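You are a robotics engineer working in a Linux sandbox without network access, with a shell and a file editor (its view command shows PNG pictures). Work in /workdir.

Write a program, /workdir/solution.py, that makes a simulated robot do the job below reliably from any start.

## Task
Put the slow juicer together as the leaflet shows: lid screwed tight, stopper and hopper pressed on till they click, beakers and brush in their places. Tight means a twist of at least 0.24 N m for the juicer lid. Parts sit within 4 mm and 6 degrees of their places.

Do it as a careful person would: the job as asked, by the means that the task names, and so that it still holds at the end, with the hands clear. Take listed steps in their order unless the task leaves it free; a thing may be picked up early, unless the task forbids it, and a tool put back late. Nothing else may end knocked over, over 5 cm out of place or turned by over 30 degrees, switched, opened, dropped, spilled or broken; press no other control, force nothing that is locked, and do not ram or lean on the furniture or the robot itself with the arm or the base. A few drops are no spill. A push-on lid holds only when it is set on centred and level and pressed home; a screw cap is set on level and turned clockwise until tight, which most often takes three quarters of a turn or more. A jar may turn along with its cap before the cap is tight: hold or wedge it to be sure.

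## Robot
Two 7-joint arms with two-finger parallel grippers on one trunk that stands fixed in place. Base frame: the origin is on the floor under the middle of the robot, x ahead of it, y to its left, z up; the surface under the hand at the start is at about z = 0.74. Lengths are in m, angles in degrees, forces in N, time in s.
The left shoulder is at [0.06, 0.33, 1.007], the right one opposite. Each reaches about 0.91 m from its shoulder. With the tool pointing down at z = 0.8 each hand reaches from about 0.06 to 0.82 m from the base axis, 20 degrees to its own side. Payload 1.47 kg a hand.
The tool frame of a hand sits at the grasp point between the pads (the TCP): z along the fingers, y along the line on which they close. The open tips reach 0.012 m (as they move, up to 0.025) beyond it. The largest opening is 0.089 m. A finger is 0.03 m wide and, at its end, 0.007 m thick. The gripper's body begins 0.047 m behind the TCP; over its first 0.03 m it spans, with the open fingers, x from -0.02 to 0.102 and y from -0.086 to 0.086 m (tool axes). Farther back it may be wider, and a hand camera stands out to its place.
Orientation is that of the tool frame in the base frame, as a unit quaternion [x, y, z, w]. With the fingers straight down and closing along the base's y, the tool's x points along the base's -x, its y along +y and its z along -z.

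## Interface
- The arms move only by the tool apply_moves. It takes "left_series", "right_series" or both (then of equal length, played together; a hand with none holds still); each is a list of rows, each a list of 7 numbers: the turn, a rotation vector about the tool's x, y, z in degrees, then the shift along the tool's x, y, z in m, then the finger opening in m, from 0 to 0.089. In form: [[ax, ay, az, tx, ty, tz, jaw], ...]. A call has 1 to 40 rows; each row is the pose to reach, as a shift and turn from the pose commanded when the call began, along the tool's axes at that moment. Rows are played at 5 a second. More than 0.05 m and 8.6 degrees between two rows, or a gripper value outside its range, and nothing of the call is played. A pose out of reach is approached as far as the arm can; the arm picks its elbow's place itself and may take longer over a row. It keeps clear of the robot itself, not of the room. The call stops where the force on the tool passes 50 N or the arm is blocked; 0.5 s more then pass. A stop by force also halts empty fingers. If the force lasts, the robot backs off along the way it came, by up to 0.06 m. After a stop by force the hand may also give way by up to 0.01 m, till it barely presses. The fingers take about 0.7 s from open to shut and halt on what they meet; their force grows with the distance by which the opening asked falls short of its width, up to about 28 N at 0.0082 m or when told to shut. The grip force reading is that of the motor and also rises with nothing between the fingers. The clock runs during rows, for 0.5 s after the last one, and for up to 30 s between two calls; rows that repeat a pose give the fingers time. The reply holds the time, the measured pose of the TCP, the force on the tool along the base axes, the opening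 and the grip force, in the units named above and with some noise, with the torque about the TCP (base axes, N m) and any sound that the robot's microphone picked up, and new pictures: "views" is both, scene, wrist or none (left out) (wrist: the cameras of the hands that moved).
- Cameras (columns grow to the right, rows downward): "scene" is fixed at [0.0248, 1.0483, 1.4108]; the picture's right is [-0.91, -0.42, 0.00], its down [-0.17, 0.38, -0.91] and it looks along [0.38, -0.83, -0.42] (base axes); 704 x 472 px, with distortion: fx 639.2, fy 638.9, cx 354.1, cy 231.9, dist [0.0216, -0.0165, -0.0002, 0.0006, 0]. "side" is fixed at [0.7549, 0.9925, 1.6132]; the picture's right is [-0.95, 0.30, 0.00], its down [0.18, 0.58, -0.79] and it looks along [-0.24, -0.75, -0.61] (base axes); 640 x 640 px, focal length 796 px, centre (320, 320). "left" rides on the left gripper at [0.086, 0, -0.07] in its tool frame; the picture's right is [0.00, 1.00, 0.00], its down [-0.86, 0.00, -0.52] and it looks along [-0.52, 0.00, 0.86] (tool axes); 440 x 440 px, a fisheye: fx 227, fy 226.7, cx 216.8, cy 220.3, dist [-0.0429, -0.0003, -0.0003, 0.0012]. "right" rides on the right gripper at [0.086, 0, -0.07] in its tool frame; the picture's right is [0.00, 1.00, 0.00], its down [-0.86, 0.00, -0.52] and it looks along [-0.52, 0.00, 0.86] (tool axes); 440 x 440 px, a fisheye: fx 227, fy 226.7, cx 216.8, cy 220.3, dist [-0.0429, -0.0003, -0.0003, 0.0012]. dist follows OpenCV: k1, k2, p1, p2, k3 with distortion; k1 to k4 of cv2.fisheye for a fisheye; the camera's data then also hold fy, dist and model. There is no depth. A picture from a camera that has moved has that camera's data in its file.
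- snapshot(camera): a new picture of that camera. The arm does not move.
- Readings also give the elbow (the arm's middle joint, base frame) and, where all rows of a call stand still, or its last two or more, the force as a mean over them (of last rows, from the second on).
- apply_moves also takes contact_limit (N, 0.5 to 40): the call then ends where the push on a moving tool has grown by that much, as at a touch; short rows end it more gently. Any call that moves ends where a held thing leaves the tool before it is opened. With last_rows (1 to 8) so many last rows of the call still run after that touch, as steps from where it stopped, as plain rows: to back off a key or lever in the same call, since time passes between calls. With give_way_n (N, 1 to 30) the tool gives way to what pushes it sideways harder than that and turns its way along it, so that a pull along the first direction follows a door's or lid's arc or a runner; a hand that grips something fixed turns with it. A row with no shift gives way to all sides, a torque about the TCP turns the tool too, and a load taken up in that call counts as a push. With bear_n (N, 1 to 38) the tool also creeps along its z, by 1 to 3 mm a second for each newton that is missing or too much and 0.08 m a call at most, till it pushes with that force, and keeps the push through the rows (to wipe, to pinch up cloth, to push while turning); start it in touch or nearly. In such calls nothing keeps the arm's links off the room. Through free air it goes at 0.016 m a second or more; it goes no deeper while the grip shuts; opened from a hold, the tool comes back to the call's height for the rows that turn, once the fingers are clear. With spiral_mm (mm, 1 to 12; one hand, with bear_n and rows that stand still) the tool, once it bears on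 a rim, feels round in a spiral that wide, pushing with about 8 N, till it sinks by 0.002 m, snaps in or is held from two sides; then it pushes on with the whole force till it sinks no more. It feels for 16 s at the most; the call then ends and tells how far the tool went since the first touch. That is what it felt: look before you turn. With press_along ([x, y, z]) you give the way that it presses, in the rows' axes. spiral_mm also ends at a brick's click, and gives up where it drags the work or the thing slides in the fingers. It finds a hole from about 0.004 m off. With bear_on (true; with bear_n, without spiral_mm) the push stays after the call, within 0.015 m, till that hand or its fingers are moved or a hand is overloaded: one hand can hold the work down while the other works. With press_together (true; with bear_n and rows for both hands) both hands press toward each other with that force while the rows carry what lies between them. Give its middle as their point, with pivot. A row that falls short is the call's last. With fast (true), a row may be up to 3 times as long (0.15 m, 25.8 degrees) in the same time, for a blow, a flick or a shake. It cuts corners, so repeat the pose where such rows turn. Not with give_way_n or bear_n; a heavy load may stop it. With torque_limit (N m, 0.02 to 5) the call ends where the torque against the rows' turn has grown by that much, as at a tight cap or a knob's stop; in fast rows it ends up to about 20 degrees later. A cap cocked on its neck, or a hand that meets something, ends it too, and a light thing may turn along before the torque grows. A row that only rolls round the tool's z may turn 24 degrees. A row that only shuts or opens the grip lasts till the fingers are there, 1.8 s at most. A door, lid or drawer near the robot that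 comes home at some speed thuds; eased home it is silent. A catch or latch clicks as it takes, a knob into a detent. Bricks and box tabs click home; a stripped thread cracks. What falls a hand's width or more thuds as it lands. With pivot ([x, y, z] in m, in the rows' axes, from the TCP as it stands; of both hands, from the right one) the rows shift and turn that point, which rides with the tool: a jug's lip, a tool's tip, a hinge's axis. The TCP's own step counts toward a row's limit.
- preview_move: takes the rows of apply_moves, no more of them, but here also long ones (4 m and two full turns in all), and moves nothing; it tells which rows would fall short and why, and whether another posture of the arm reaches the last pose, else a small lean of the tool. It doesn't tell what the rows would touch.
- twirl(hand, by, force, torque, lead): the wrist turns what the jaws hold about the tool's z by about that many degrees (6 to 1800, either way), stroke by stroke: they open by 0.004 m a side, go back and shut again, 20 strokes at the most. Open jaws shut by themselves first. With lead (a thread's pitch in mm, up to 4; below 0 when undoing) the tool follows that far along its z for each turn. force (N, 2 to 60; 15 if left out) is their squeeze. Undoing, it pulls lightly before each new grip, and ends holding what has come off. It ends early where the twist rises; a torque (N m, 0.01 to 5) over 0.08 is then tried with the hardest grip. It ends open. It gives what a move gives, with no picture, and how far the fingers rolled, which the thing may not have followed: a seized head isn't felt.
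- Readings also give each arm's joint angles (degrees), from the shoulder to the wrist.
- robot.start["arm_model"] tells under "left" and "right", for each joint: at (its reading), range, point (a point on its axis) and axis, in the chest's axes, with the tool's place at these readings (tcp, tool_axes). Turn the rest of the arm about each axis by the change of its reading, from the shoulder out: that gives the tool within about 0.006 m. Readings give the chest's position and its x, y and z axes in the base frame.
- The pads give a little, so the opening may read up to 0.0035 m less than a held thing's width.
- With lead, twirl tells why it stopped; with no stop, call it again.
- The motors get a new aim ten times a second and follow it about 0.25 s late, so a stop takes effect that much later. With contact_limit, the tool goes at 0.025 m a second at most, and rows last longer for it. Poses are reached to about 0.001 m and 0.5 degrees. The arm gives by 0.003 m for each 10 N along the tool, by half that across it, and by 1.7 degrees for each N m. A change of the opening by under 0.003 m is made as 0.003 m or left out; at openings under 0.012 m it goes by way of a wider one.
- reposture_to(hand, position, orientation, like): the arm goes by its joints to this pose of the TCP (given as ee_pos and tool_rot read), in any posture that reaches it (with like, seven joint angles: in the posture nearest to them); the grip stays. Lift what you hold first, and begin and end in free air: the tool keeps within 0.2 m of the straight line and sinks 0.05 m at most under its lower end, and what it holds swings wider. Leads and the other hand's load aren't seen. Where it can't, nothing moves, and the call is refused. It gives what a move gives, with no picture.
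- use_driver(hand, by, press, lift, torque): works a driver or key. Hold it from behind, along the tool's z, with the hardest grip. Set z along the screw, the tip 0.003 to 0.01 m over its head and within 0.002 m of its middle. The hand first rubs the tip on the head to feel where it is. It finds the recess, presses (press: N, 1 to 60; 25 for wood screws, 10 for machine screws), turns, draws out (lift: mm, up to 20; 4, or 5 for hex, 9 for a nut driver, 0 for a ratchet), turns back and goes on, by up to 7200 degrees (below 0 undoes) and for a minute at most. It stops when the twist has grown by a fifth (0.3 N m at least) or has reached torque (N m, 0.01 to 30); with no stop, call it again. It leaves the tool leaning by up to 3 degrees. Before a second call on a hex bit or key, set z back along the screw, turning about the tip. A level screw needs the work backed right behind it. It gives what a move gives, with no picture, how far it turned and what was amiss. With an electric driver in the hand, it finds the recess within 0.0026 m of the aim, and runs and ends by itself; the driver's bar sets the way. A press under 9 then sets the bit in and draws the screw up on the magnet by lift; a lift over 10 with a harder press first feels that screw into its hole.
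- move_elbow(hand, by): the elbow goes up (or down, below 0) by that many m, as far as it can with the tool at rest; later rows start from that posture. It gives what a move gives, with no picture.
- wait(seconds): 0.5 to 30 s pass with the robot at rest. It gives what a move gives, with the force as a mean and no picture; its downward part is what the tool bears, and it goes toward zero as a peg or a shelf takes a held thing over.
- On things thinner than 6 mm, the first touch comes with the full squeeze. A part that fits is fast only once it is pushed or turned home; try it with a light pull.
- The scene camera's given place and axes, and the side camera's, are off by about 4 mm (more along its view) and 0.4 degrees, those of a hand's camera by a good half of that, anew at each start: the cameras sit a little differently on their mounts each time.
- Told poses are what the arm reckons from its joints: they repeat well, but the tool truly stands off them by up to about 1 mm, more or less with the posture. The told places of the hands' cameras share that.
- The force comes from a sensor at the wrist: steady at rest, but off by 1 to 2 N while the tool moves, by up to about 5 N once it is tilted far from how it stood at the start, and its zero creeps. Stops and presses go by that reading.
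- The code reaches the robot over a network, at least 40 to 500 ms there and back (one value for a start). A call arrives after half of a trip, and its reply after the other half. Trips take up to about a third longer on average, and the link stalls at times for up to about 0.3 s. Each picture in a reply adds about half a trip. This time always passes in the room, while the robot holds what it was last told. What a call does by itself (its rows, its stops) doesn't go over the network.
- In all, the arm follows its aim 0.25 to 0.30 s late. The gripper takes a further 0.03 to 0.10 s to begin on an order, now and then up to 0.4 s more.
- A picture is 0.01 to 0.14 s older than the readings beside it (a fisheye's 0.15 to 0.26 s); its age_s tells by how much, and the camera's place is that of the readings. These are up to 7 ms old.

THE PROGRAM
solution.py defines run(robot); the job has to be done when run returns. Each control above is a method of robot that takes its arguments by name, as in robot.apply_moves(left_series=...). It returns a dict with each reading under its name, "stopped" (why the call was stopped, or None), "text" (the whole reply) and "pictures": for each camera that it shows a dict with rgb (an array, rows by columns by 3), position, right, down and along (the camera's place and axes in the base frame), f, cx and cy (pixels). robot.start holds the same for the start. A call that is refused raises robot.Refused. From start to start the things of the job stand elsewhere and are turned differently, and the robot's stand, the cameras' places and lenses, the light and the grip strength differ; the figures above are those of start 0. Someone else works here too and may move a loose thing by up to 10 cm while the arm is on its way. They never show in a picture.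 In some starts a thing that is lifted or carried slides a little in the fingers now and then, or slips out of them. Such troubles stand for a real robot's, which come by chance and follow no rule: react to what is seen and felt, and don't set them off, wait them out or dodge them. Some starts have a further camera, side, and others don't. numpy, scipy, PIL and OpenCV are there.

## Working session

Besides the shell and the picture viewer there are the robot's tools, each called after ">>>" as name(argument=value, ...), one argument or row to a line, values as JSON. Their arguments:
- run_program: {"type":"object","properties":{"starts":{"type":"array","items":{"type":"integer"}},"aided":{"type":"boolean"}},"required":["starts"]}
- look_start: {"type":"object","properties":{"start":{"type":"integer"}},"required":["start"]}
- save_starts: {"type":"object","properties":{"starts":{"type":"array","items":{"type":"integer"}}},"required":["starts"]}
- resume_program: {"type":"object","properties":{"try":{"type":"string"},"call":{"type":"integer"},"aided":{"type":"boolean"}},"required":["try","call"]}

Start 0 reads:
time: 0.0
left_ee_pos: [0.4046, 0.2252, 1.0278]
left_tool_rot: [0.0, 1.0, 0.0, 0.0]
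left_wrist_force: [0.0, 0.0, 0.0]
left_torque: [0.0, 0.0, 0.0]
left_width: 0.0889
left_gripper_force: 0.2
left_joint angles: [37.2, -24.2, -17.0, 129.4, -7.2, 74.1, -156.4]
left_elbow: [0.0102, 0.387, 1.295]
right_ee_pos: [0.3656, -0.1406, 1.0804]
right_tool_rot: [0.0, 1.0, 0.0, 0.0]
right_wrist_force: [0.0, 0.0, 0.0]
right_torque: [0.0, 0.0, 0.0]
right_width: 0.0889
right_gripper_force: 0.1
right_joint angles: [46.5, -23.6, -11.7, 120.8, -4.7, 82.4, -143.6]
right_elbow: [0.019, -0.388, 1.296]
chest position: [-0.0001, -0.0, 1.0069]
chest axes: [[1.0, 0.0, 0.0], [0.0, 1.0, 0.0], [0.0, 0.0, 1.0]]
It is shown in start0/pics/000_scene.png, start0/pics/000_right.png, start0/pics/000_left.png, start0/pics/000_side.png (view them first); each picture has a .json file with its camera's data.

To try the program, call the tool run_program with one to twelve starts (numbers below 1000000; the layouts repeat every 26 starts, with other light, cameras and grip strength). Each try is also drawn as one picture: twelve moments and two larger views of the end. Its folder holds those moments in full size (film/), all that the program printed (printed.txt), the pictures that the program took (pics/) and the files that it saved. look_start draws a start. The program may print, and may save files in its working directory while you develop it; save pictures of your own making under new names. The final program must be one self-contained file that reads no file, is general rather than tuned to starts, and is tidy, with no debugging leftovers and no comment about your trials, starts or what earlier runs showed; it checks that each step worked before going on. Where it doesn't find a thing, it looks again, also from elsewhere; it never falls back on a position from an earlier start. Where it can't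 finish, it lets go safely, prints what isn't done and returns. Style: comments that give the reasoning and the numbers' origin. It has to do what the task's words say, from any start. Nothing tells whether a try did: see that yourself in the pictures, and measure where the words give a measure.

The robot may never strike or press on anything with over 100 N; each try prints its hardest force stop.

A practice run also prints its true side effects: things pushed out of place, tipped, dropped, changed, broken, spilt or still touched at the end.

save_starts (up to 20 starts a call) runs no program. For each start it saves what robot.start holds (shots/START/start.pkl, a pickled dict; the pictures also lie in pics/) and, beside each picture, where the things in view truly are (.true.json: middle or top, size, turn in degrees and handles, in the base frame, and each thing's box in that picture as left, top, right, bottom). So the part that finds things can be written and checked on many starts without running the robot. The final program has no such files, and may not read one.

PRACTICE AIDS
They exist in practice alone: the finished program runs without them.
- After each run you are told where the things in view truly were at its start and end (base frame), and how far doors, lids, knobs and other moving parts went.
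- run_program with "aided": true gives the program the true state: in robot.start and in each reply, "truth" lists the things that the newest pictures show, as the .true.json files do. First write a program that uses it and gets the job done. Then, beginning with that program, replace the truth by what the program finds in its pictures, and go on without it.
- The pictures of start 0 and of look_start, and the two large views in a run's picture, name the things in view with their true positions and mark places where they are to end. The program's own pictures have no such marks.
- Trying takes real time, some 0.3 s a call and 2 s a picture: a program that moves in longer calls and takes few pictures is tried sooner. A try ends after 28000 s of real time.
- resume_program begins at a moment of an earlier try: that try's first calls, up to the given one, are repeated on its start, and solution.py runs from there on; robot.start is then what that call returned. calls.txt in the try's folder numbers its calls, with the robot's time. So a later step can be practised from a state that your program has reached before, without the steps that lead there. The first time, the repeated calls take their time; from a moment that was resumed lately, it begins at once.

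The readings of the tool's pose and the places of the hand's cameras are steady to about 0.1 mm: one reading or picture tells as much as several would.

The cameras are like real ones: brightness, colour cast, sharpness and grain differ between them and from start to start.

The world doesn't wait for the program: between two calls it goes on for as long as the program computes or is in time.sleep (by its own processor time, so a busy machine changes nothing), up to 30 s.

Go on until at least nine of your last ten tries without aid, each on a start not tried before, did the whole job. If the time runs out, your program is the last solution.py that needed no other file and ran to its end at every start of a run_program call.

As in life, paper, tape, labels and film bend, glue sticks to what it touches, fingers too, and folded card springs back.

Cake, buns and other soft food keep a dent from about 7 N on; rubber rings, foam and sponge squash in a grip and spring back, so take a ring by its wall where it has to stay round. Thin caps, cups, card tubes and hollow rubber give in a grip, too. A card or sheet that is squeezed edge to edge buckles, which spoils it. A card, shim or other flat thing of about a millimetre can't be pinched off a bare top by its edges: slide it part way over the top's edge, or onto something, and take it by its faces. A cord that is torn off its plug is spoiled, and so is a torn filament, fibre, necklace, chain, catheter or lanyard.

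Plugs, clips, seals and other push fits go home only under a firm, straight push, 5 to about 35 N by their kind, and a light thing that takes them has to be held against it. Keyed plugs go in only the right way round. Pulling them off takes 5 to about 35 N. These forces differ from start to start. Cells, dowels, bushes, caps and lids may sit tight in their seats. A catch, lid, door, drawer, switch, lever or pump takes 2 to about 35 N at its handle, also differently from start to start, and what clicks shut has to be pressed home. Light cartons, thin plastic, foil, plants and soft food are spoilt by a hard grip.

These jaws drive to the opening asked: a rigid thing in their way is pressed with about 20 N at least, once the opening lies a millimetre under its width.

```bash
cd /workdir; ls -laR . | head -60; for f in start0/pics/*.json; do echo $f; cat $f; echo; done; nproc; free -g; python3 -V
```

```text
.:
total 16
drwxr-xr-x  4 agent agent 4096 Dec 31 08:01 .
drwxr-xr-x 22 root  root  4096 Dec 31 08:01 ..
drwxr-xr-x  2 agent agent 4096 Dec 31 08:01 pics
drwxr-xr-x  3 agent agent 4096 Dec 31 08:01 start0

./pics:
total 8
drwxr-xr-x 2 agent agent 4096 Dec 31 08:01 .
drwxr-xr-x 4 agent agent 4096 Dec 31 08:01 ..

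./start0:
total 12
drwxr-xr-x 3 agent agent 4096 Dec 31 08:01 .
drwxr-xr-x 4 agent agent 4096 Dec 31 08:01 ..
drwxr-xr-x 2 agent agent 4096 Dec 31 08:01 pics

./start0/pics:
total 1560
drwxr-xr-x 2 agent agent   4096 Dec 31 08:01 .
drwxr-xr-x 3 agent agent   4096 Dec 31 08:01 ..
-rw-r--r-- 1 agent agent    271 Jan  1  1970 000_left.json
-rw-r--r-- 1 agent agent 263709 Jan  1  1970 000_left.png
-rw-r--r-- 1 agent agent    274 Jan  1  1970 000_right.json
-rw-r--r-- 1 agent agent 303759 Jan  1  1970 000_right.png
-rw-r--r-- 1 agent agent    278 Jan  1  1970 000_scene.json
-rw-r--r-- 1 agent agent 443755 Jan  1  1970 000_scene.png
-rw-r--r-- 1 agent agent    198 Jan  1  1970 000_side.json
-rw-r--r-- 1 agent agent 552870 Jan  1  1970 000_side.png
start0/pics/000_left.json
{"position": [0.3202, 0.2242, 1.0989], "right": [-0.0, 1.0, 0.0012], "down": [0.8564, -0.0006, 0.5163], "along": [0.5163, 0.0011, -0.8564], "f": 227.0, "cx": 216.8, "cy": 220.3, "fy": 226.7, "dist": [-0.0429, -0.0003, -0.0003, 0.0012], "model": "fisheye", "age_s": 0.219}
start0/pics/000_right.json
{"position": [0.2799, -0.1399, 1.1507], "right": [-0.0003, 1.0, 0.0002], "down": [0.8562, 0.0002, 0.5167], "along": [0.5167, 0.0003, -0.8562], "f": 227.0, "cx": 216.8, "cy": 220.3, "fy": 226.7, "dist": [-0.0429, -0.0003, -0.0003, 0.0012], "model": "fisheye", "age_s": 0.169}
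start0/pics/000_scene.json
{"position": [0.0248, 1.0483, 1.4108], "right": [-0.9095, -0.4156, 0.0], "down": [-0.1734, 0.3794, -0.9089], "along": [0.3777, -0.8266, -0.4171], "f": 639.2, "cx": 354.1, "cy": 231.9, "fy": 638.9, "dist": [0.0216, -0.0165, -0.0002, 0.0006, 0], "model": "radial", "age_s": 0.042}
start0/pics/000_side.json
{"position": [0.7549, 0.9925, 1.6132], "right": [-0.9538, 0.3003, 0.0], "down": [0.1836, 0.5832, -0.7913], "along": [-0.2377, -0.7548, -0.6114], "f": 796.2, "cx": 320.0, "cy": 320.0, "age_s": 0.038}
2
               total        used        free      shared  buff/cache   available
Mem:               3           0           3           0           0           3
Swap:              0           0           0
Python 3.13.15
```

View /workdir/start0/pics/000_scene.png

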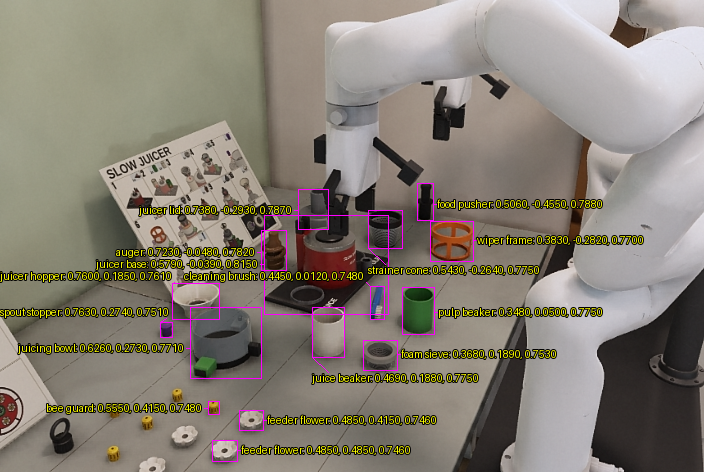

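View /workdir/start0/pics/000_side.png

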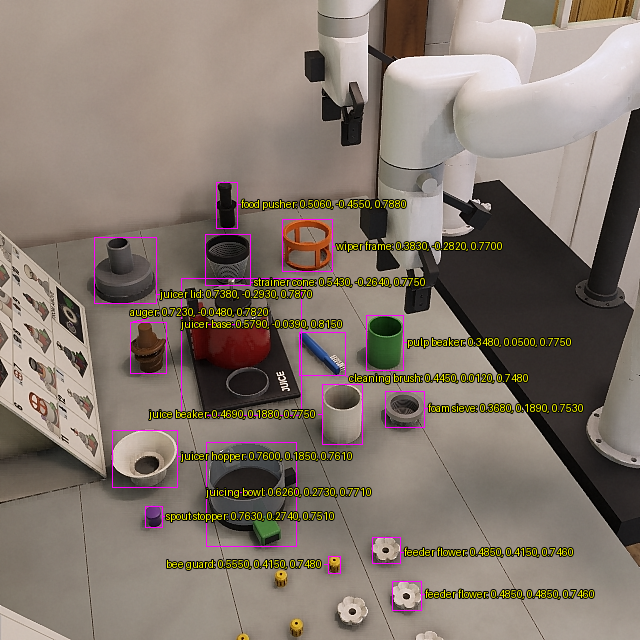

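View /workdir/start0/pics/000_left.png

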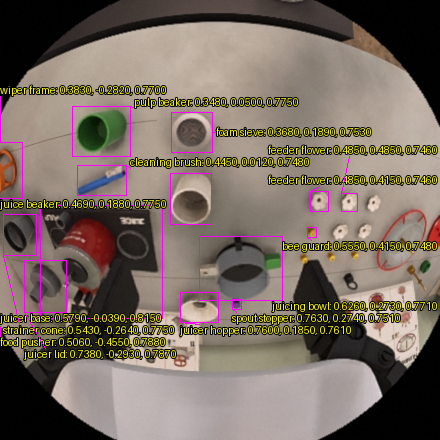

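View /workdir/start0/pics/000_right.png

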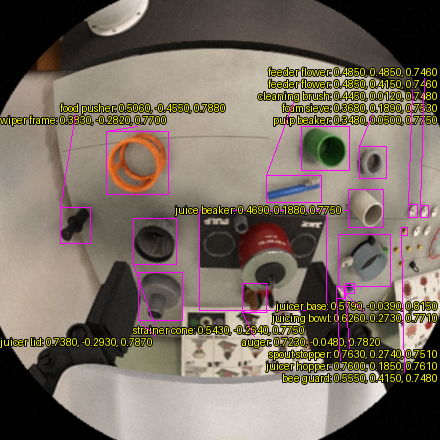

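>>> save_starts(
  starts=[0,1,2,3,4,5,6,7,8,9,10,11,12],
)

```text
shots/0: start.pkl, pics/000_scene.true.json, pics/000_right.true.json, pics/000_left.true.json, pics/000_side.true.json
shots/1: start.pkl, pics/000_scene.true.json, pics/000_right.true.json, pics/000_left.true.json, pics/000_side.true.json
shots/2: start.pkl, pics/000_scene.true.json, pics/000_right.true.json, pics/000_left.true.json, pics/000_side.true.json
shots/3: start.pkl, pics/000_scene.true.json, pics/000_right.true.json, pics/000_left.true.json, pics/000_side.true.json
shots/4: start.pkl, pics/000_scene.true.json, pics/000_right.true.json, pics/000_left.true.json, pics/000_side.true.json
shots/5: start.pkl, pics/000_scene.true.json, pics/000_right.true.json, pics/000_left.true.json, pics/000_side.true.json
shots/6: start.pkl, pics/000_scene.true.json, pics/000_right.true.json, pics/000_left.true.json, pics/000_side.true.json
shots/7: start.pkl, pics/000_scene.true.json, pics/000_right.true.json, pics/000_left.true.json, pics/000_side.true.json
shots/8: start.pkl, pics/000_scene.true.json, pics/000_right.true.json, pics/000_left.true.json, pics/000_side.true.json
shots/9: start.pkl, pics/000_scene.true.json, pics/000_right.true.json, pics/000_left.true.json, pics/000_side.true.json
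shots/10: start.pkl, pics/000_scene.true.json, pics/000_right.true.json, pics/000_left.true.json, pics/000_side.true.json
shots/11: start.pkl, pics/000_scene.true.json, pics/000_right.true.json, pics/000_left.true.json, pics/000_side.true.json
shots/12: start.pkl, pics/000_scene.true.json, pics/000_right.true.json, pics/000_left.true.json, pics/000_side.true.json
```

>>> look_start(
  start=1,
)

```text
time: 0.0
left_ee_pos: [0.4265, 0.1786, 1.0261]
left_tool_rot: [0.0, 1.0, 0.0, 0.002]
left_wrist_force: [0.0, 0.0, 0.0]
left_torque: [0.0, 0.0, 0.0]
left_width: 0.0888
left_gripper_force: 0.1
left_joint angles: [70.2, -21.9, -40.9, 123.2, -14.8, 74.1, -144.4]
left_elbow: [0.0681, 0.4101, 1.2941]
right_ee_pos: [0.3766, -0.1069, 1.064]
right_tool_rot: [0.0, 1.0, 0.0, 0.0]
right_wrist_force: [0.0, 0.0, 0.0]
right_torque: [0.0, 0.0, 0.0]
right_width: 0.0888
right_gripper_force: 0.1
right_joint angles: [47.1, -18.1, -10.1, 119.1, -3.2, 78.8, -141.9]
right_elbow: [0.038, -0.367, 1.302]
chest position: [0.0001, -0.0001, 1.007]
chest axes: [[1.0, 0.0004, 0.0], [-0.0004, 1.0, 0.0], [0.0, 0.0, 1.0]]
pictures: runs/002_start1/pics/000_scene.png, runs/002_start1/pics/000_right.png, runs/002_start1/pics/000_left.png, runs/002_start1/pics/000_side.png
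```

>>> save_starts(
  starts=[13,14,15,16,17,18,19,20,21,22,23,24,25],
)

```text
shots/13: start.pkl, pics/000_scene.true.json, pics/000_right.true.json, pics/000_left.true.json, pics/000_side.true.json
shots/14: start.pkl, pics/000_scene.true.json, pics/000_right.true.json, pics/000_left.true.json, pics/000_side.true.json
shots/15: start.pkl, pics/000_scene.true.json, pics/000_right.true.json, pics/000_left.true.json, pics/000_side.true.json
shots/16: start.pkl, pics/000_scene.true.json, pics/000_right.true.json, pics/000_left.true.json, pics/000_side.true.json
shots/17: start.pkl, pics/000_scene.true.json, pics/000_right.true.json, pics/000_left.true.json, pics/000_side.true.json
shots/18: start.pkl, pics/000_scene.true.json, pics/000_right.true.json, pics/000_left.true.json, pics/000_side.true.json
shots/19: start.pkl, pics/000_scene.true.json, pics/000_right.true.json, pics/000_left.true.json, pics/000_side.true.json
shots/20: start.pkl, pics/000_scene.true.json, pics/000_right.true.json, pics/000_left.true.json, pics/000_side.true.json
shots/21: start.pkl, pics/000_scene.true.json, pics/000_right.true.json, pics/000_left.true.json, pics/000_side.true.json
shots/22: start.pkl, pics/000_scene.true.json, pics/000_right.true.json, pics/000_left.true.json, pics/000_side.true.json
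shots/23: start.pkl, pics/000_scene.true.json, pics/000_right.true.json, pics/000_left.true.json, pics/000_side.true.json
shots/24: start.pkl, pics/000_scene.true.json, pics/000_right.true.json, pics/000_left.true.json, pics/000_side.true.json
shots/25: start.pkl, pics/000_scene.true.json, pics/000_right.true.json, pics/000_left.true.json, pics/000_side.true.json
```

```bash
cd /workdir; ls shots/0/pics; cat shots/0/pics/000_side.true.json; echo; python3 -c "
import pickle
d=pickle.load(open('shots/0/start.pkl','rb'))
for k,v in d.items():
    if k=='pictures':
        for c,p in v.items(): print(c,{a:(b if a!='rgb' else b.shape) for a,b in p.items()})
    else: print(k,v)
"; pip list 2>/dev/null
```

```text
000_left.json
000_left.png
000_left.true.json
000_right.json
000_right.png
000_right.true.json
000_scene.json
000_scene.png
000_scene.true.json
000_side.json
000_side.png
000_side.true.json
{"time_s": 0.0, "things": [{"name": "juicer base", "centre": [0.579, -0.039, 0.815], "size": [0.28, 0.155, 0.151], "yaw": -92.0, "tilt": 0, "foot_top_z": [0.74, 0.891], "box": [181, 278, 301, 415]}, {"name": "juice beaker", "centre": [0.469, 0.188, 0.775], "size": [0.058, 0.058, 0.07], "yaw": -171.0, "tilt": 0, "foot_top_z": [0.74, 0.81], "box": [322, 384, 362, 444]}, {"name": "pulp beaker", "centre": [0.348, 0.05, 0.775], "size": [0.058, 0.058, 0.07], "yaw": 163.0, "tilt": 0, "foot_top_z": [0.74, 0.81], "box": [366, 315, 403, 370]}, {"name": "foam sieve", "centre": [0.368, 0.189, 0.753], "size": [0.059, 0.059, 0.027], "yaw": -131.0, "tilt": 0, "foot_top_z": [0.74, 0.767], "box": [385, 391, 424, 427]}, {"name": "juicing bowl", "centre": [0.626, 0.273, 0.771], "size": [0.169, 0.123, 0.062], "yaw": 99.0, "tilt": 0, "foot_top_z": [0.74, 0.802], "box": [206, 442, 296, 546]}, {"name":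 "wiper frame", "centre": [0.383, -0.282, 0.77], "size": [0.096, 0.096, 0.061], "yaw": -125.0, "tilt": 0, "foot_top_z": [0.74, 0.801], "box": [282, 219, 332, 271]}, {"name": "strainer cone", "centre": [0.543, -0.264, 0.775], "size": [0.082, 0.082, 0.071], "yaw": -95.0, "tilt": 0, "foot_top_z": [0.74, 0.811], "box": [205, 234, 250, 285]}, {"name": "auger", "centre": [0.723, -0.048, 0.782], "size": [0.062, 0.063, 0.084], "yaw": 81.0, "tilt": 0, "foot_top_z": [0.74, 0.824], "box": [130, 322, 166, 373]}, {"name": "food pusher", "centre": [0.506, -0.455, 0.788], "size": [0.043, 0.043, 0.096], "yaw": -152.0, "tilt": 0, "foot_top_z": [0.74, 0.836], "box": [216, 182, 237, 228]}, {"name": "cleaning brush", "centre": [0.445, 0.012, 0.748], "size": [0.016, 0.023, 0.112], "yaw": 20.0, "tilt": 90, "foot_top_z": [0.74, 0.756], "box": [299, 332, 345, 375]}, {"name": "spout stopper", "centre": [0.763, 0.274, 0.751], "size": [0.021, 0.021, 0.022], "yaw": 85.0, "tilt": 0, "foot_top_z": [0.74, 0.762], "box": [145, 506, 162, 527]}, {"name": "juicer lid", "centre": [0.738, -0.293, 0.787], "size": [0.112, 0.112, 0.095], "yaw": -92.0, "tilt": 0, "foot_top_z": [0.74, 0.835], "box": [94, 237, 156, 303]}, {"name": "juicer hopper", "centre": [0.76, 0.185, 0.761], "size": [0.09, 0.09, 0.042], "yaw": 90.0, "tilt": 0, "foot_top_z": [0.74, 0.782], "box": [112, 430, 177, 487]}, {"name": "feeder flower", "centre": [0.485, 0.415, 0.746], "size": [0.035, 0.033, 0.013], "yaw": -44.0, "tilt": 0, "foot_top_z": [0.74, 0.753], "box": [372, 537, 400, 563]}, {"name": "bee guard", "centre": [0.555, 0.415, 0.748], "size": [0.015, 0.015, 0.017], "yaw": 90.0, "tilt": 0, "foot_top_z": [0.74, 0.757], "box": [328, 556, 340, 573]}, {"name": "feeder flower", "centre": [0.485, 0.485, 0.746], "size": [0.035, 0.033, 0.013],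 "yaw": -67.0, "tilt": 0, "foot_top_z": [0.74, 0.753], "box": [392, 581, 421, 610]}]}
stopped None
text time: 0.0
left_ee_pos: [0.4046, 0.2252, 1.0278]
left_tool_rot: [0.0, 1.0, 0.0, 0.0]
left_wrist_force: [0.0, 0.0, 0.0]
left_torque: [0.0, 0.0, 0.0]
left_width: 0.0889
left_gripper_force: 0.2
left_joint angles: [37.2, -24.2, -17.0, 129.4, -7.2, 74.1, -156.4]
left_elbow: [0.0102, 0.387, 1.295]
right_ee_pos: [0.3656, -0.1406, 1.0804]
right_tool_rot: [0.0, 1.0, 0.0, 0.0]
right_wrist_force: [0.0, 0.0, 0.0]
right_torque: [0.0, 0.0, 0.0]
right_width: 0.0889
right_gripper_force: 0.1
right_joint angles: [46.5, -23.6, -11.7, 120.8, -4.7, 82.4, -143.6]
right_elbow: [0.019, -0.388, 1.296]
chest position: [-0.0001, -0.0, 1.0069]
chest axes: [[1.0, 0.0, 0.0], [0.0, 1.0, 0.0], [0.0, 0.0, 1.0]]
time 0.0
left_ee_pos [0.4046, 0.2252, 1.0278]
left_tool_rot [0.0, 1.0, 0.0, 0.0]
left_wrist_force [0.0, 0.0, 0.0]
left_torque [0.0, 0.0, 0.0]
left_width 0.0889
left_gripper_force 0.2
left_joint angles [37.2, -24.2, -17.0, 129.4, -7.2, 74.1, -156.4]
left_elbow [0.0102, 0.387, 1.295]
right_ee_pos [0.3656, -0.1406, 1.0804]
right_tool_rot [0.0, 1.0, 0.0, 0.0]
right_wrist_force [0.0, 0.0, 0.0]
right_torque [0.0, 0.0, 0.0]
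right_width 0.0889
right_gripper_force 0.1
right_joint angles [46.5, -23.6, -11.7, 120.8, -4.7, 82.4, -143.6]
right_elbow [0.019, -0.388, 1.296]
chest position [-0.0001, -0.0, 1.0069]
chest axes [[1.0, 0.0, 0.0], [0.0, 1.0, 0.0], [0.0, 0.0, 1.0]]
scene {'position': array([0.0248, 1.0483, 1.4108]), 'right': array([-0.9095, -0.4156,  0.    ]), 'down': array([-0.1734,  0.3794, -0.9089]), 'along': array([ 0.3777, -0.8266, -0.4171]), 'f': 639.2, 'cx': 354.1, 'cy': 231.9, 'fy': 638.9, 'dist': array([ 0.0216, -0.0165, -0.0002,  0.0006,  0.    ]), 'model': 'radial', 'age_s': 0.042, 'rgb': (472, 704, 3)}
right {'position': array([ 0.2799, -0.1399,  1.1507]), 'right': array([-3.e-04,  1.e+00,  2.e-04]), 'down': array([8.562e-01, 2.000e-04, 5.167e-01]), 'along': array([ 5.167e-01,  3.000e-04, -8.562e-01]), 'f': 227.0, 'cx': 216.8, 'cy': 220.3, 'fy': 226.7, 'dist': array([-0.0429, -0.0003, -0.0003,  0.0012]), 'model': 'fisheye', 'age_s': 0.169, 'rgb': (440, 440, 3)}
left {'position': array([0.3202, 0.2242, 1.0989]), 'right': array([-0.    ,  1.    ,  0.0012]), 'down': array([ 8.564e-01, -6.000e-04,  5.163e-01]), 'along': array([ 0.5163,  0.0011, -0.8564]), 'f': 227.0, 'cx': 216.8, 'cy': 220.3, 'fy': 226.7, 'dist': array([-0.0429, -0.0003, -0.0003,  0.0012]), 'model': 'fisheye', 'age_s': 0.219, 'rgb': (440, 440, 3)}
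side {'position': array([0.7549, 0.9925, 1.6132]), 'right': array([-0.9538,  0.3003,  0.    ]), 'down': array([ 0.1836,  0.5832, -0.7913]), 'along': array([-0.2377, -0.7548, -0.6114]), 'f': 796.2, 'cx': 320.0, 'cy': 320.0, 'age_s': 0.038, 'rgb': (640, 640, 3)}
arm_model {'left': {'at': [37.22, -24.23, -16.96, 129.36, -7.16, 74.07, -156.35], 'range': [[-175.0, 175.0], [-116.0, 118.0], [-175.0, 175.0], [-3.0, 181.0], [-175.0, 175.0], [-95.0, 178.0], [-175.0, 175.0]], 'point': [[0.06, 0.33, 0.0], [0.06, 0.33, 0.0], [-0.0357, 0.4027, 0.2672], [0.01, 0.3872, 0.2878], [0.3349, 0.2555, 0.2676], [0.3349, 0.2555, 0.2676], [0.4044, 0.225, 0.1705]], 'axis': [[0.0, 0.0, -1.0], [0.6049, 0.7963, 0.0], [0.3268, -0.2482, -0.9119], [0.3667, 0.9226, -0.1197], [-0.8807, 0.3857, 0.2749], [0.4012, 0.916, 0.0002], [0.0004, -0.0004, 1.0]], 'slides': [False, False, False, False, False, False, False], 'tcp': [0.4044, 0.2251, 0.0207], 'tool_axes': [[-1.0, 0.0001, 0.0004], [0.0001, 1.0, 0.0004], [-0.0004, 0.0004, -1.0]]}, 'right': {'at': [46.52, -23.63, -11.65, 120.85, -4.71, 82.38, -143.56], 'range': [[-175.0, 175.0], [-116.0, 118.0], [-175.0, 175.0], [-3.0, 181.0], [-175.0, 175.0], [-95.0, 178.0], [-175.0, 175.0]], 'point': [[0.06, -0.33, 0.0], [0.06, -0.33, 0.0], [-0.0208, -0.4152, 0.2684], [0.0193, -0.3883, 0.289], [0.3044, -0.1857, 0.3202], [0.3044, -0.1857, 0.3202], [0.3655, -0.1406, 0.2232]], 'axis': [[0.0, 0.0, 1.0], [-0.7256, 0.6881, 0.0], [-0.2759, -0.2909, 0.9161], [-0.5833, 0.8082, 0.081], [0.7974, 0.5888, -0.1326], [-0.594, 0.8044, -0.0004], [0.0003, -0.0003, -1.0]], 'slides': [False, False, False, False, False, False, False], 'tcp': [0.3656, -0.1406, 0.0734], 'tool_axes': [[-1.0, 0.0, -0.0003], [0.0, 1.0, -0.0003], [0.0003, -0.0003, -1.0]]}}
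```

```bash
cd /workdir; python3 -c "
import cv2,scipy,numpy,PIL; print(cv2.__version__,scipy.__version__,numpy.__version__,PIL.__version__)
import importlib
for m in ['matplotlib','torch','sklearn','numba','skimage','mujoco']:
    print(m, importlib.util.find_spec(m) is not None)
"; which gcc g++ cc; python3 - <<'E'
import json,glob,pickle
for s in range(26):
    T={}
    for f in glob.glob(f'shots/{s}/pics/*.true.json'):
        for t in json.load(open(f))['things']:
            T[(t['name'],tuple(t['centre']))]=t
    d=pickle.load(open(f'shots/{s}/start.pkl','rb'))
    print('==',s,list(d['pictures']),d['pictures']['scene']['position'], d['left_ee_pos'],d['right_ee_pos'],d['chest position'])
    for k in sorted(T):
        t=T[k]
        if s<3: print('  ',{a:b for a,b in t.items() if a!='box'})
E
```

```text
4.12.0 1.16.1 2.3.5 12.3.0
matplotlib False
torch False
sklearn False
numba False
skimage False
mujoco True
== 0 ['scene', 'right', 'left', 'side'] [0.0248 1.0483 1.4108] [0.4046, 0.2252, 1.0278] [0.3656, -0.1406, 1.0804] [-0.0001, -0.0, 1.0069]
   {'name': 'auger', 'centre': [0.723, -0.048, 0.782], 'size': [0.062, 0.063, 0.084], 'yaw': 81.0, 'tilt': 0, 'foot_top_z': [0.74, 0.824]}
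   {'name': 'bee guard', 'centre': [0.555, 0.415, 0.748], 'size': [0.015, 0.015, 0.017], 'yaw': 90.0, 'tilt': 0, 'foot_top_z': [0.74, 0.757]}
   {'name': 'cleaning brush', 'centre': [0.445, 0.012, 0.748], 'size': [0.016, 0.023, 0.112], 'yaw': 20.0, 'tilt': 90, 'foot_top_z': [0.74, 0.756]}
   {'name': 'feeder flower', 'centre': [0.485, 0.415, 0.746], 'size': [0.035, 0.033, 0.013], 'yaw': -44.0, 'tilt': 0, 'foot_top_z': [0.74, 0.753]}
   {'name': 'feeder flower', 'centre': [0.485, 0.485, 0.746], 'size': [0.035, 0.033, 0.013], 'yaw': -67.0, 'tilt': 0, 'foot_top_z': [0.74, 0.753]}
   {'name': 'foam sieve', 'centre': [0.368, 0.189, 0.753], 'size': [0.059, 0.059, 0.027], 'yaw': -131.0, 'tilt': 0, 'foot_top_z': [0.74, 0.767]}
   {'name': 'food pusher', 'centre': [0.506, -0.455, 0.788], 'size': [0.043, 0.043, 0.096], 'yaw': -152.0, 'tilt': 0, 'foot_top_z': [0.74, 0.836]}
   {'name': 'juice beaker', 'centre': [0.469, 0.188, 0.775], 'size': [0.058, 0.058, 0.07], 'yaw': -171.0, 'tilt': 0, 'foot_top_z': [0.74, 0.81]}
   {'name': 'juicer base', 'centre': [0.579, -0.039, 0.815], 'size': [0.28, 0.155, 0.151], 'yaw': -92.0, 'tilt': 0, 'foot_top_z': [0.74, 0.891]}
   {'name': 'juicer hopper', 'centre': [0.76, 0.185, 0.761], 'size': [0.09, 0.09, 0.042], 'yaw': 90.0, 'tilt': 0, 'foot_top_z': [0.74, 0.782]}
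   {'name': 'juicer lid', 'centre': [0.738, -0.293, 0.787], 'size': [0.112, 0.112, 0.095], 'yaw': -92.0, 'tilt': 0, 'foot_top_z': [0.74, 0.835]}
   {'name': 'juicing bowl', 'centre': [0.626, 0.273, 0.771], 'size': [0.169, 0.123, 0.062], 'yaw': 99.0, 'tilt': 0, 'foot_top_z': [0.74, 0.802]}
   {'name': 'pulp beaker', 'centre': [0.348, 0.05, 0.775], 'size': [0.058, 0.058, 0.07], 'yaw': 163.0, 'tilt': 0, 'foot_top_z': [0.74, 0.81]}
   {'name': 'spout stopper', 'centre': [0.763, 0.274, 0.751], 'size': [0.021, 0.021, 0.022], 'yaw': 85.0, 'tilt': 0, 'foot_top_z': [0.74, 0.762]}
   {'name': 'strainer cone', 'centre': [0.543, -0.264, 0.775], 'size': [0.082, 0.082, 0.071], 'yaw': -95.0, 'tilt': 0, 'foot_top_z': [0.74, 0.811]}
   {'name': 'wiper frame', 'centre': [0.383, -0.282, 0.77], 'size': [0.096, 0.096, 0.061], 'yaw': -125.0, 'tilt': 0, 'foot_top_z': [0.74, 0.801]}
== 1 ['scene', 'right', 'left', 'side'] [0.1613 0.7653 1.2642] [0.4265, 0.1786, 1.0261] [0.3766, -0.1069, 1.064] [0.0001, -0.0001, 1.007]
   {'name': 'auger', 'centre': [0.737, -0.066, 0.782], 'size': [0.062, 0.063, 0.084], 'yaw': 125.0, 'tilt': 0, 'foot_top_z': [0.74, 0.824]}
   {'name': 'bee guard', 'centre': [0.555, 0.415, 0.748], 'size': [0.015, 0.015, 0.017], 'yaw': 90.0, 'tilt': 0, 'foot_top_z': [0.74, 0.757]}
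   {'name': 'bee guard', 'centre': [0.625, 0.415, 0.748], 'size': [0.015, 0.015, 0.017], 'yaw': 90.0, 'tilt': 0, 'foot_top_z': [0.74, 0.757]}
   {'name': 'cleaning brush', 'centre': [0.428, 0.027, 0.748], 'size': [0.016, 0.023, 0.112], 'yaw': 3.0, 'tilt': 90, 'foot_top_z': [0.74, 0.756]}
   {'name': 'feeder flower', 'centre': [0.485, 0.415, 0.746], 'size': [0.035, 0.033, 0.013], 'yaw': -44.0, 'tilt': 0, 'foot_top_z': [0.74, 0.753]}
   {'name': 'foam sieve', 'centre': [0.439, 0.154, 0.753], 'size': [0.059, 0.059, 0.027], 'yaw': -87.0, 'tilt': 0, 'foot_top_z': [0.74, 0.767]}
   {'name': 'food pusher', 'centre': [0.764, -0.229, 0.788], 'size': [0.043, 0.043, 0.096], 'yaw': 143.0, 'tilt': 0, 'foot_top_z': [0.74, 0.836]}
   {'name': 'juice beaker', 'centre': [0.34, 0.05, 0.775], 'size': [0.058, 0.058, 0.07], 'yaw': -180.0, 'tilt': 0, 'foot_top_z': [0.74, 0.81]}
   {'name': 'juicer base', 'centre': [0.583, -0.022, 0.815], 'size': [0.28, 0.155, 0.151], 'yaw': -86.0, 'tilt': 0, 'foot_top_z': [0.74, 0.891]}
   {'name': 'juicer hopper', 'centre': [0.852, 0.253, 0.761], 'size': [0.09, 0.09, 0.042], 'yaw': -97.0, 'tilt': 0, 'foot_top_z': [0.74, 0.782]}
   {'name': 'juicer lid', 'centre': [0.758, -0.363, 0.787], 'size': [0.112, 0.112, 0.095], 'yaw': 84.0, 'tilt': 0, 'foot_top_z': [0.74, 0.835]}
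   {'name': 'juicing bowl', 'centre': [0.594, 0.265, 0.771], 'size': [0.169, 0.123, 0.062], 'yaw': -114.0, 'tilt': 0, 'foot_top_z': [0.74, 0.802]}
   {'name': 'pulp beaker', 'centre': [0.518, -0.39, 0.775], 'size': [0.058, 0.058, 0.07], 'yaw': 49.0, 'tilt': 0, 'foot_top_z': [0.74, 0.81]}
   {'name': 'spout stopper', 'centre': [0.635, -0.198, 0.751], 'size': [0.021, 0.021, 0.022], 'yaw': -42.0, 'tilt': 0, 'foot_top_z': [0.74, 0.762]}
   {'name': 'strainer cone', 'centre': [0.544, -0.282, 0.775], 'size': [0.082, 0.082, 0.071], 'yaw': -105.0, 'tilt': 0, 'foot_top_z': [0.74, 0.811]}
   {'name': 'wiper frame', 'centre': [0.423, -0.207, 0.77], 'size': [0.096, 0.096, 0.061], 'yaw': -175.0, 'tilt': 0, 'foot_top_z': [0.74, 0.801]}
== 2 ['scene', 'right', 'left', 'side'] [-0.0358  1.1308  1.2089] [0.4303, 0.1706, 1.065] [0.474, -0.2462, 1.0145] [-0.0, 0.0001, 1.0071]
   {'name': 'auger', 'centre': [0.746, 0.034, 0.782], 'size': [0.062, 0.063, 0.084], 'yaw': 70.0, 'tilt': 0, 'foot_top_z': [0.74, 0.824]}
   {'name': 'bee guard', 'centre': [0.555, 0.415, 0.748], 'size': [0.015, 0.015, 0.017], 'yaw': 90.0, 'tilt': 0, 'foot_top_z': [0.74, 0.757]}
   {'name': 'bee guard', 'centre': [0.625, 0.415, 0.748], 'size': [0.015, 0.015, 0.017], 'yaw': 90.0, 'tilt': 0, 'foot_top_z': [0.74, 0.757]}
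   {'name': 'cleaning brush', 'centre': [0.457, 0.049, 0.748], 'size': [0.016, 0.023, 0.112], 'yaw': 24.0, 'tilt': 90, 'foot_top_z': [0.74, 0.756]}
   {'name': 'feeder flower', 'centre': [0.485, 0.415, 0.746], 'size': [0.035, 0.033, 0.013], 'yaw': -44.0, 'tilt': 0, 'foot_top_z': [0.74, 0.753]}
   {'name': 'foam sieve', 'centre': [0.366, 0.06, 0.753], 'size': [0.059, 0.059, 0.027], 'yaw': 1.0, 'tilt': 0, 'foot_top_z': [0.74, 0.767]}
   {'name': 'food pusher', 'centre': [0.723, -0.253, 0.788], 'size': [0.043, 0.043, 0.096], 'yaw': 131.0, 'tilt': 0, 'foot_top_z': [0.74, 0.836]}
   {'name': 'juice beaker', 'centre': [0.424, 0.244, 0.775], 'size': [0.058, 0.058, 0.07], 'yaw': 60.0, 'tilt': 0, 'foot_top_z': [0.74, 0.81]}
   {'name': 'juicer base', 'centre': [0.59, -0.03, 0.815], 'size': [0.28, 0.155, 0.151], 'yaw': -90.0, 'tilt': 0, 'foot_top_z': [0.74, 0.891]}
   {'name': 'juicer hopper', 'centre': [0.76, 0.185, 0.761], 'size': [0.09, 0.09, 0.042], 'yaw': 90.0, 'tilt': 0, 'foot_top_z': [0.74, 0.782]}
   {'name': 'juicer lid', 'centre': [0.724, -0.391, 0.787], 'size': [0.112, 0.112, 0.095], 'yaw': 82.0, 'tilt': 0, 'foot_top_z': [0.74, 0.835]}
   {'name': 'juicing bowl', 'centre': [0.638, 0.248, 0.771], 'size': [0.169, 0.123, 0.062], 'yaw': -88.0, 'tilt': 0, 'foot_top_z': [0.74, 0.802]}
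   {'name': 'pulp beaker', 'centre': [0.367, -0.167, 0.775], 'size': [0.058, 0.058, 0.07], 'yaw': -138.0, 'tilt': 0, 'foot_top_z': [0.74, 0.81]}
   {'name': 'spout stopper', 'centre': [0.494, 0.257, 0.751], 'size': [0.021, 0.021, 0.022], 'yaw': -94.0, 'tilt': 0, 'foot_top_z': [0.74, 0.762]}
   {'name': 'strainer cone', 'centre': [0.566, -0.268, 0.775], 'size': [0.082, 0.082, 0.071], 'yaw': -98.0, 'tilt': 0, 'foot_top_z': [0.74, 0.811]}
   {'name': 'wiper frame', 'centre': [0.369, -0.385, 0.77], 'size': [0.096, 0.096, 0.061], 'yaw': 26.0, 'tilt': 0, 'foot_top_z': [0.74, 0.801]}
== 3 ['scene', 'right', 'left', 'side'] [0.217  0.9142 1.1942] [0.4244, 0.1848, 1.0522] [0.3624, -0.1486, 1.0848] [0.0, -0.0001, 1.0069]
== 4 ['scene', 'right', 'left', 'side'] [0.3317 0.8185 1.1994] [0.361, 0.1506, 1.1114] [0.4305, -0.1686, 1.0216] [0.0, -0.0002, 1.0069]
== 5 ['scene', 'right', 'left', 'side'] [0.2292 1.1351 1.358 ] [0.3934, 0.2451, 1.0629] [0.3787, -0.0999, 1.0608] [-0.0002, 0.0001, 1.007]
== 6 ['scene', 'right', 'left', 'side'] [0.1074 0.8089 1.2118] [0.364, 0.1439, 1.1035] [0.3713, -0.1241, 1.0927] [-0.0, -0.0001, 1.007]
== 7 ['scene', 'right', 'left', 'side'] [0.0899 0.8512 1.1331] [0.3687, 0.1323, 1.0873] [0.3394, -0.1955, 1.1193] [-0.0001, -0.0, 1.007]
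== 8 ['scene', 'right', 'left', 'side'] [0.2033 0.8075 1.2107] [0.3686, 0.1319, 1.121] [0.4595, -0.2586, 1.0234] [0.0001, 0.0002, 1.0069]
== 9 ['scene', 'right', 'left', 'side'] [0.06   1.1879 1.2735] [0.4325, 0.1631, 1.0605] [0.357, -0.1609, 1.0971] [-0.0001, -0.0, 1.0071]
== 10 ['scene', 'right', 'left', 'side'] [0.1697 0.7665 1.2863] [0.3853, 0.2575, 1.106] [0.4306, -0.1698, 1.0723] [-0.0001, 0.0, 1.0069]
== 11 ['scene', 'right', 'left', 'side'] [0.3448 0.8414 1.209 ] [0.4282, 0.1754, 1.067] [0.4263, -0.1801, 1.0354] [0.0001, -0.0, 1.0069]
== 12 ['scene', 'right', 'left', 'side'] [0.044  1.0741 1.3021] [0.4185, 0.1974, 1.0202] [0.4351, -0.1593, 1.0704] [-0.0001, -0.0001, 1.007]
== 13 ['scene', 'right', 'left', 'side'] [0.0473 0.7458 1.1988] [0.4331, 0.1632, 1.0417] [0.3514, -0.174, 1.1057] [-0.0001, 0.0001, 1.007]
== 14 ['scene', 'right', 'left', 'side'] [0.1222 0.7661 1.1645] [0.3737, 0.1165, 1.0946] [0.365, -0.2844, 1.1043] [-0.0, -0.0001, 1.007]
== 15 ['scene', 'right', 'left', 'side'] [0.2562 0.7512 1.3065] [0.5218, 0.0909, 1.0183] [0.3533, -0.169, 1.103] [0.0, 0.0, 1.007]
== 16 ['scene', 'right', 'left', 'side'] [0.2805 0.8605 1.1536] [0.4138, 0.2073, 1.0854] [0.3697, -0.1294, 1.0756] [-0.0, 0.0001, 1.0069]
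== 17 ['scene', 'right', 'left', 'side'] [0.1759 0.7574 1.3   ] [0.4425, 0.1346, 1.0579] [0.3522, -0.1709, 1.1134] [-0.0, 0.0001, 1.0069]
== 18 ['scene', 'right', 'left', 'side'] [0.1569 0.8446 1.2423] [0.3751, 0.112, 1.0827] [0.3335, -0.206, 1.1203] [-0.0, 0.0001, 1.007]
== 19 ['scene', 'right', 'left', 'side'] [0.1301 0.7588 1.2502] [0.3806, 0.0934, 1.063] [0.4946, -0.2942, 1.0193] [0.0001, 0.0002, 1.0069]
== 20 ['scene', 'right', 'left', 'side'] [0.116  1.0877 1.4328] [0.4319, 0.1664, 1.0692] [0.4428, -0.1347, 1.0317] [0.0001, 0.0, 1.0069]
== 21 ['scene', 'right', 'left', 'side'] [0.2997 0.8594 1.1382] [0.3765, 0.1076, 1.0948] [0.4138, -0.2066, 1.0264] [-0.0001, 0.0002, 1.0068]
== 22 ['scene', 'right', 'left', 'side'] [0.382  0.7513 1.1592] [0.4532, 0.0934, 1.0323] [0.3833, -0.2591, 1.0663] [0.0001, 0.0001, 1.0071]
== 23 ['scene', 'right', 'left', 'side'] [0.1247 0.7429 1.1651] [0.3628, 0.1471, 1.1154] [0.4345, -0.1593, 1.0339] [0.0001, -0.0002, 1.007]
== 24 ['scene', 'right', 'left', 'side'] [0.3057 0.8161 1.2241] [0.4239, 0.1846, 1.0143] [0.4253, -0.1816, 1.0303] [-0.0001, 0.0, 1.0069]
== 25 ['scene', 'right', 'left', 'side'] [0.2772 0.8459 1.2036] [0.4283, 0.1752, 1.0709] [0.4696, -0.2521, 1.0195] [-0.0001, -0.0, 1.0069]which: no gcc in (/usr/local/sbin:/usr/local/bin:/usr/sbin:/usr/bin:/sbin:/bin)
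which: no g++ in (/usr/local/sbin:/usr/local/bin:/usr/sbin:/usr/bin:/sbin:/bin)
which: no cc in (/usr/local/sbin:/usr/local/bin:/usr/sbin:/usr/bin:/sbin:/bin)
```

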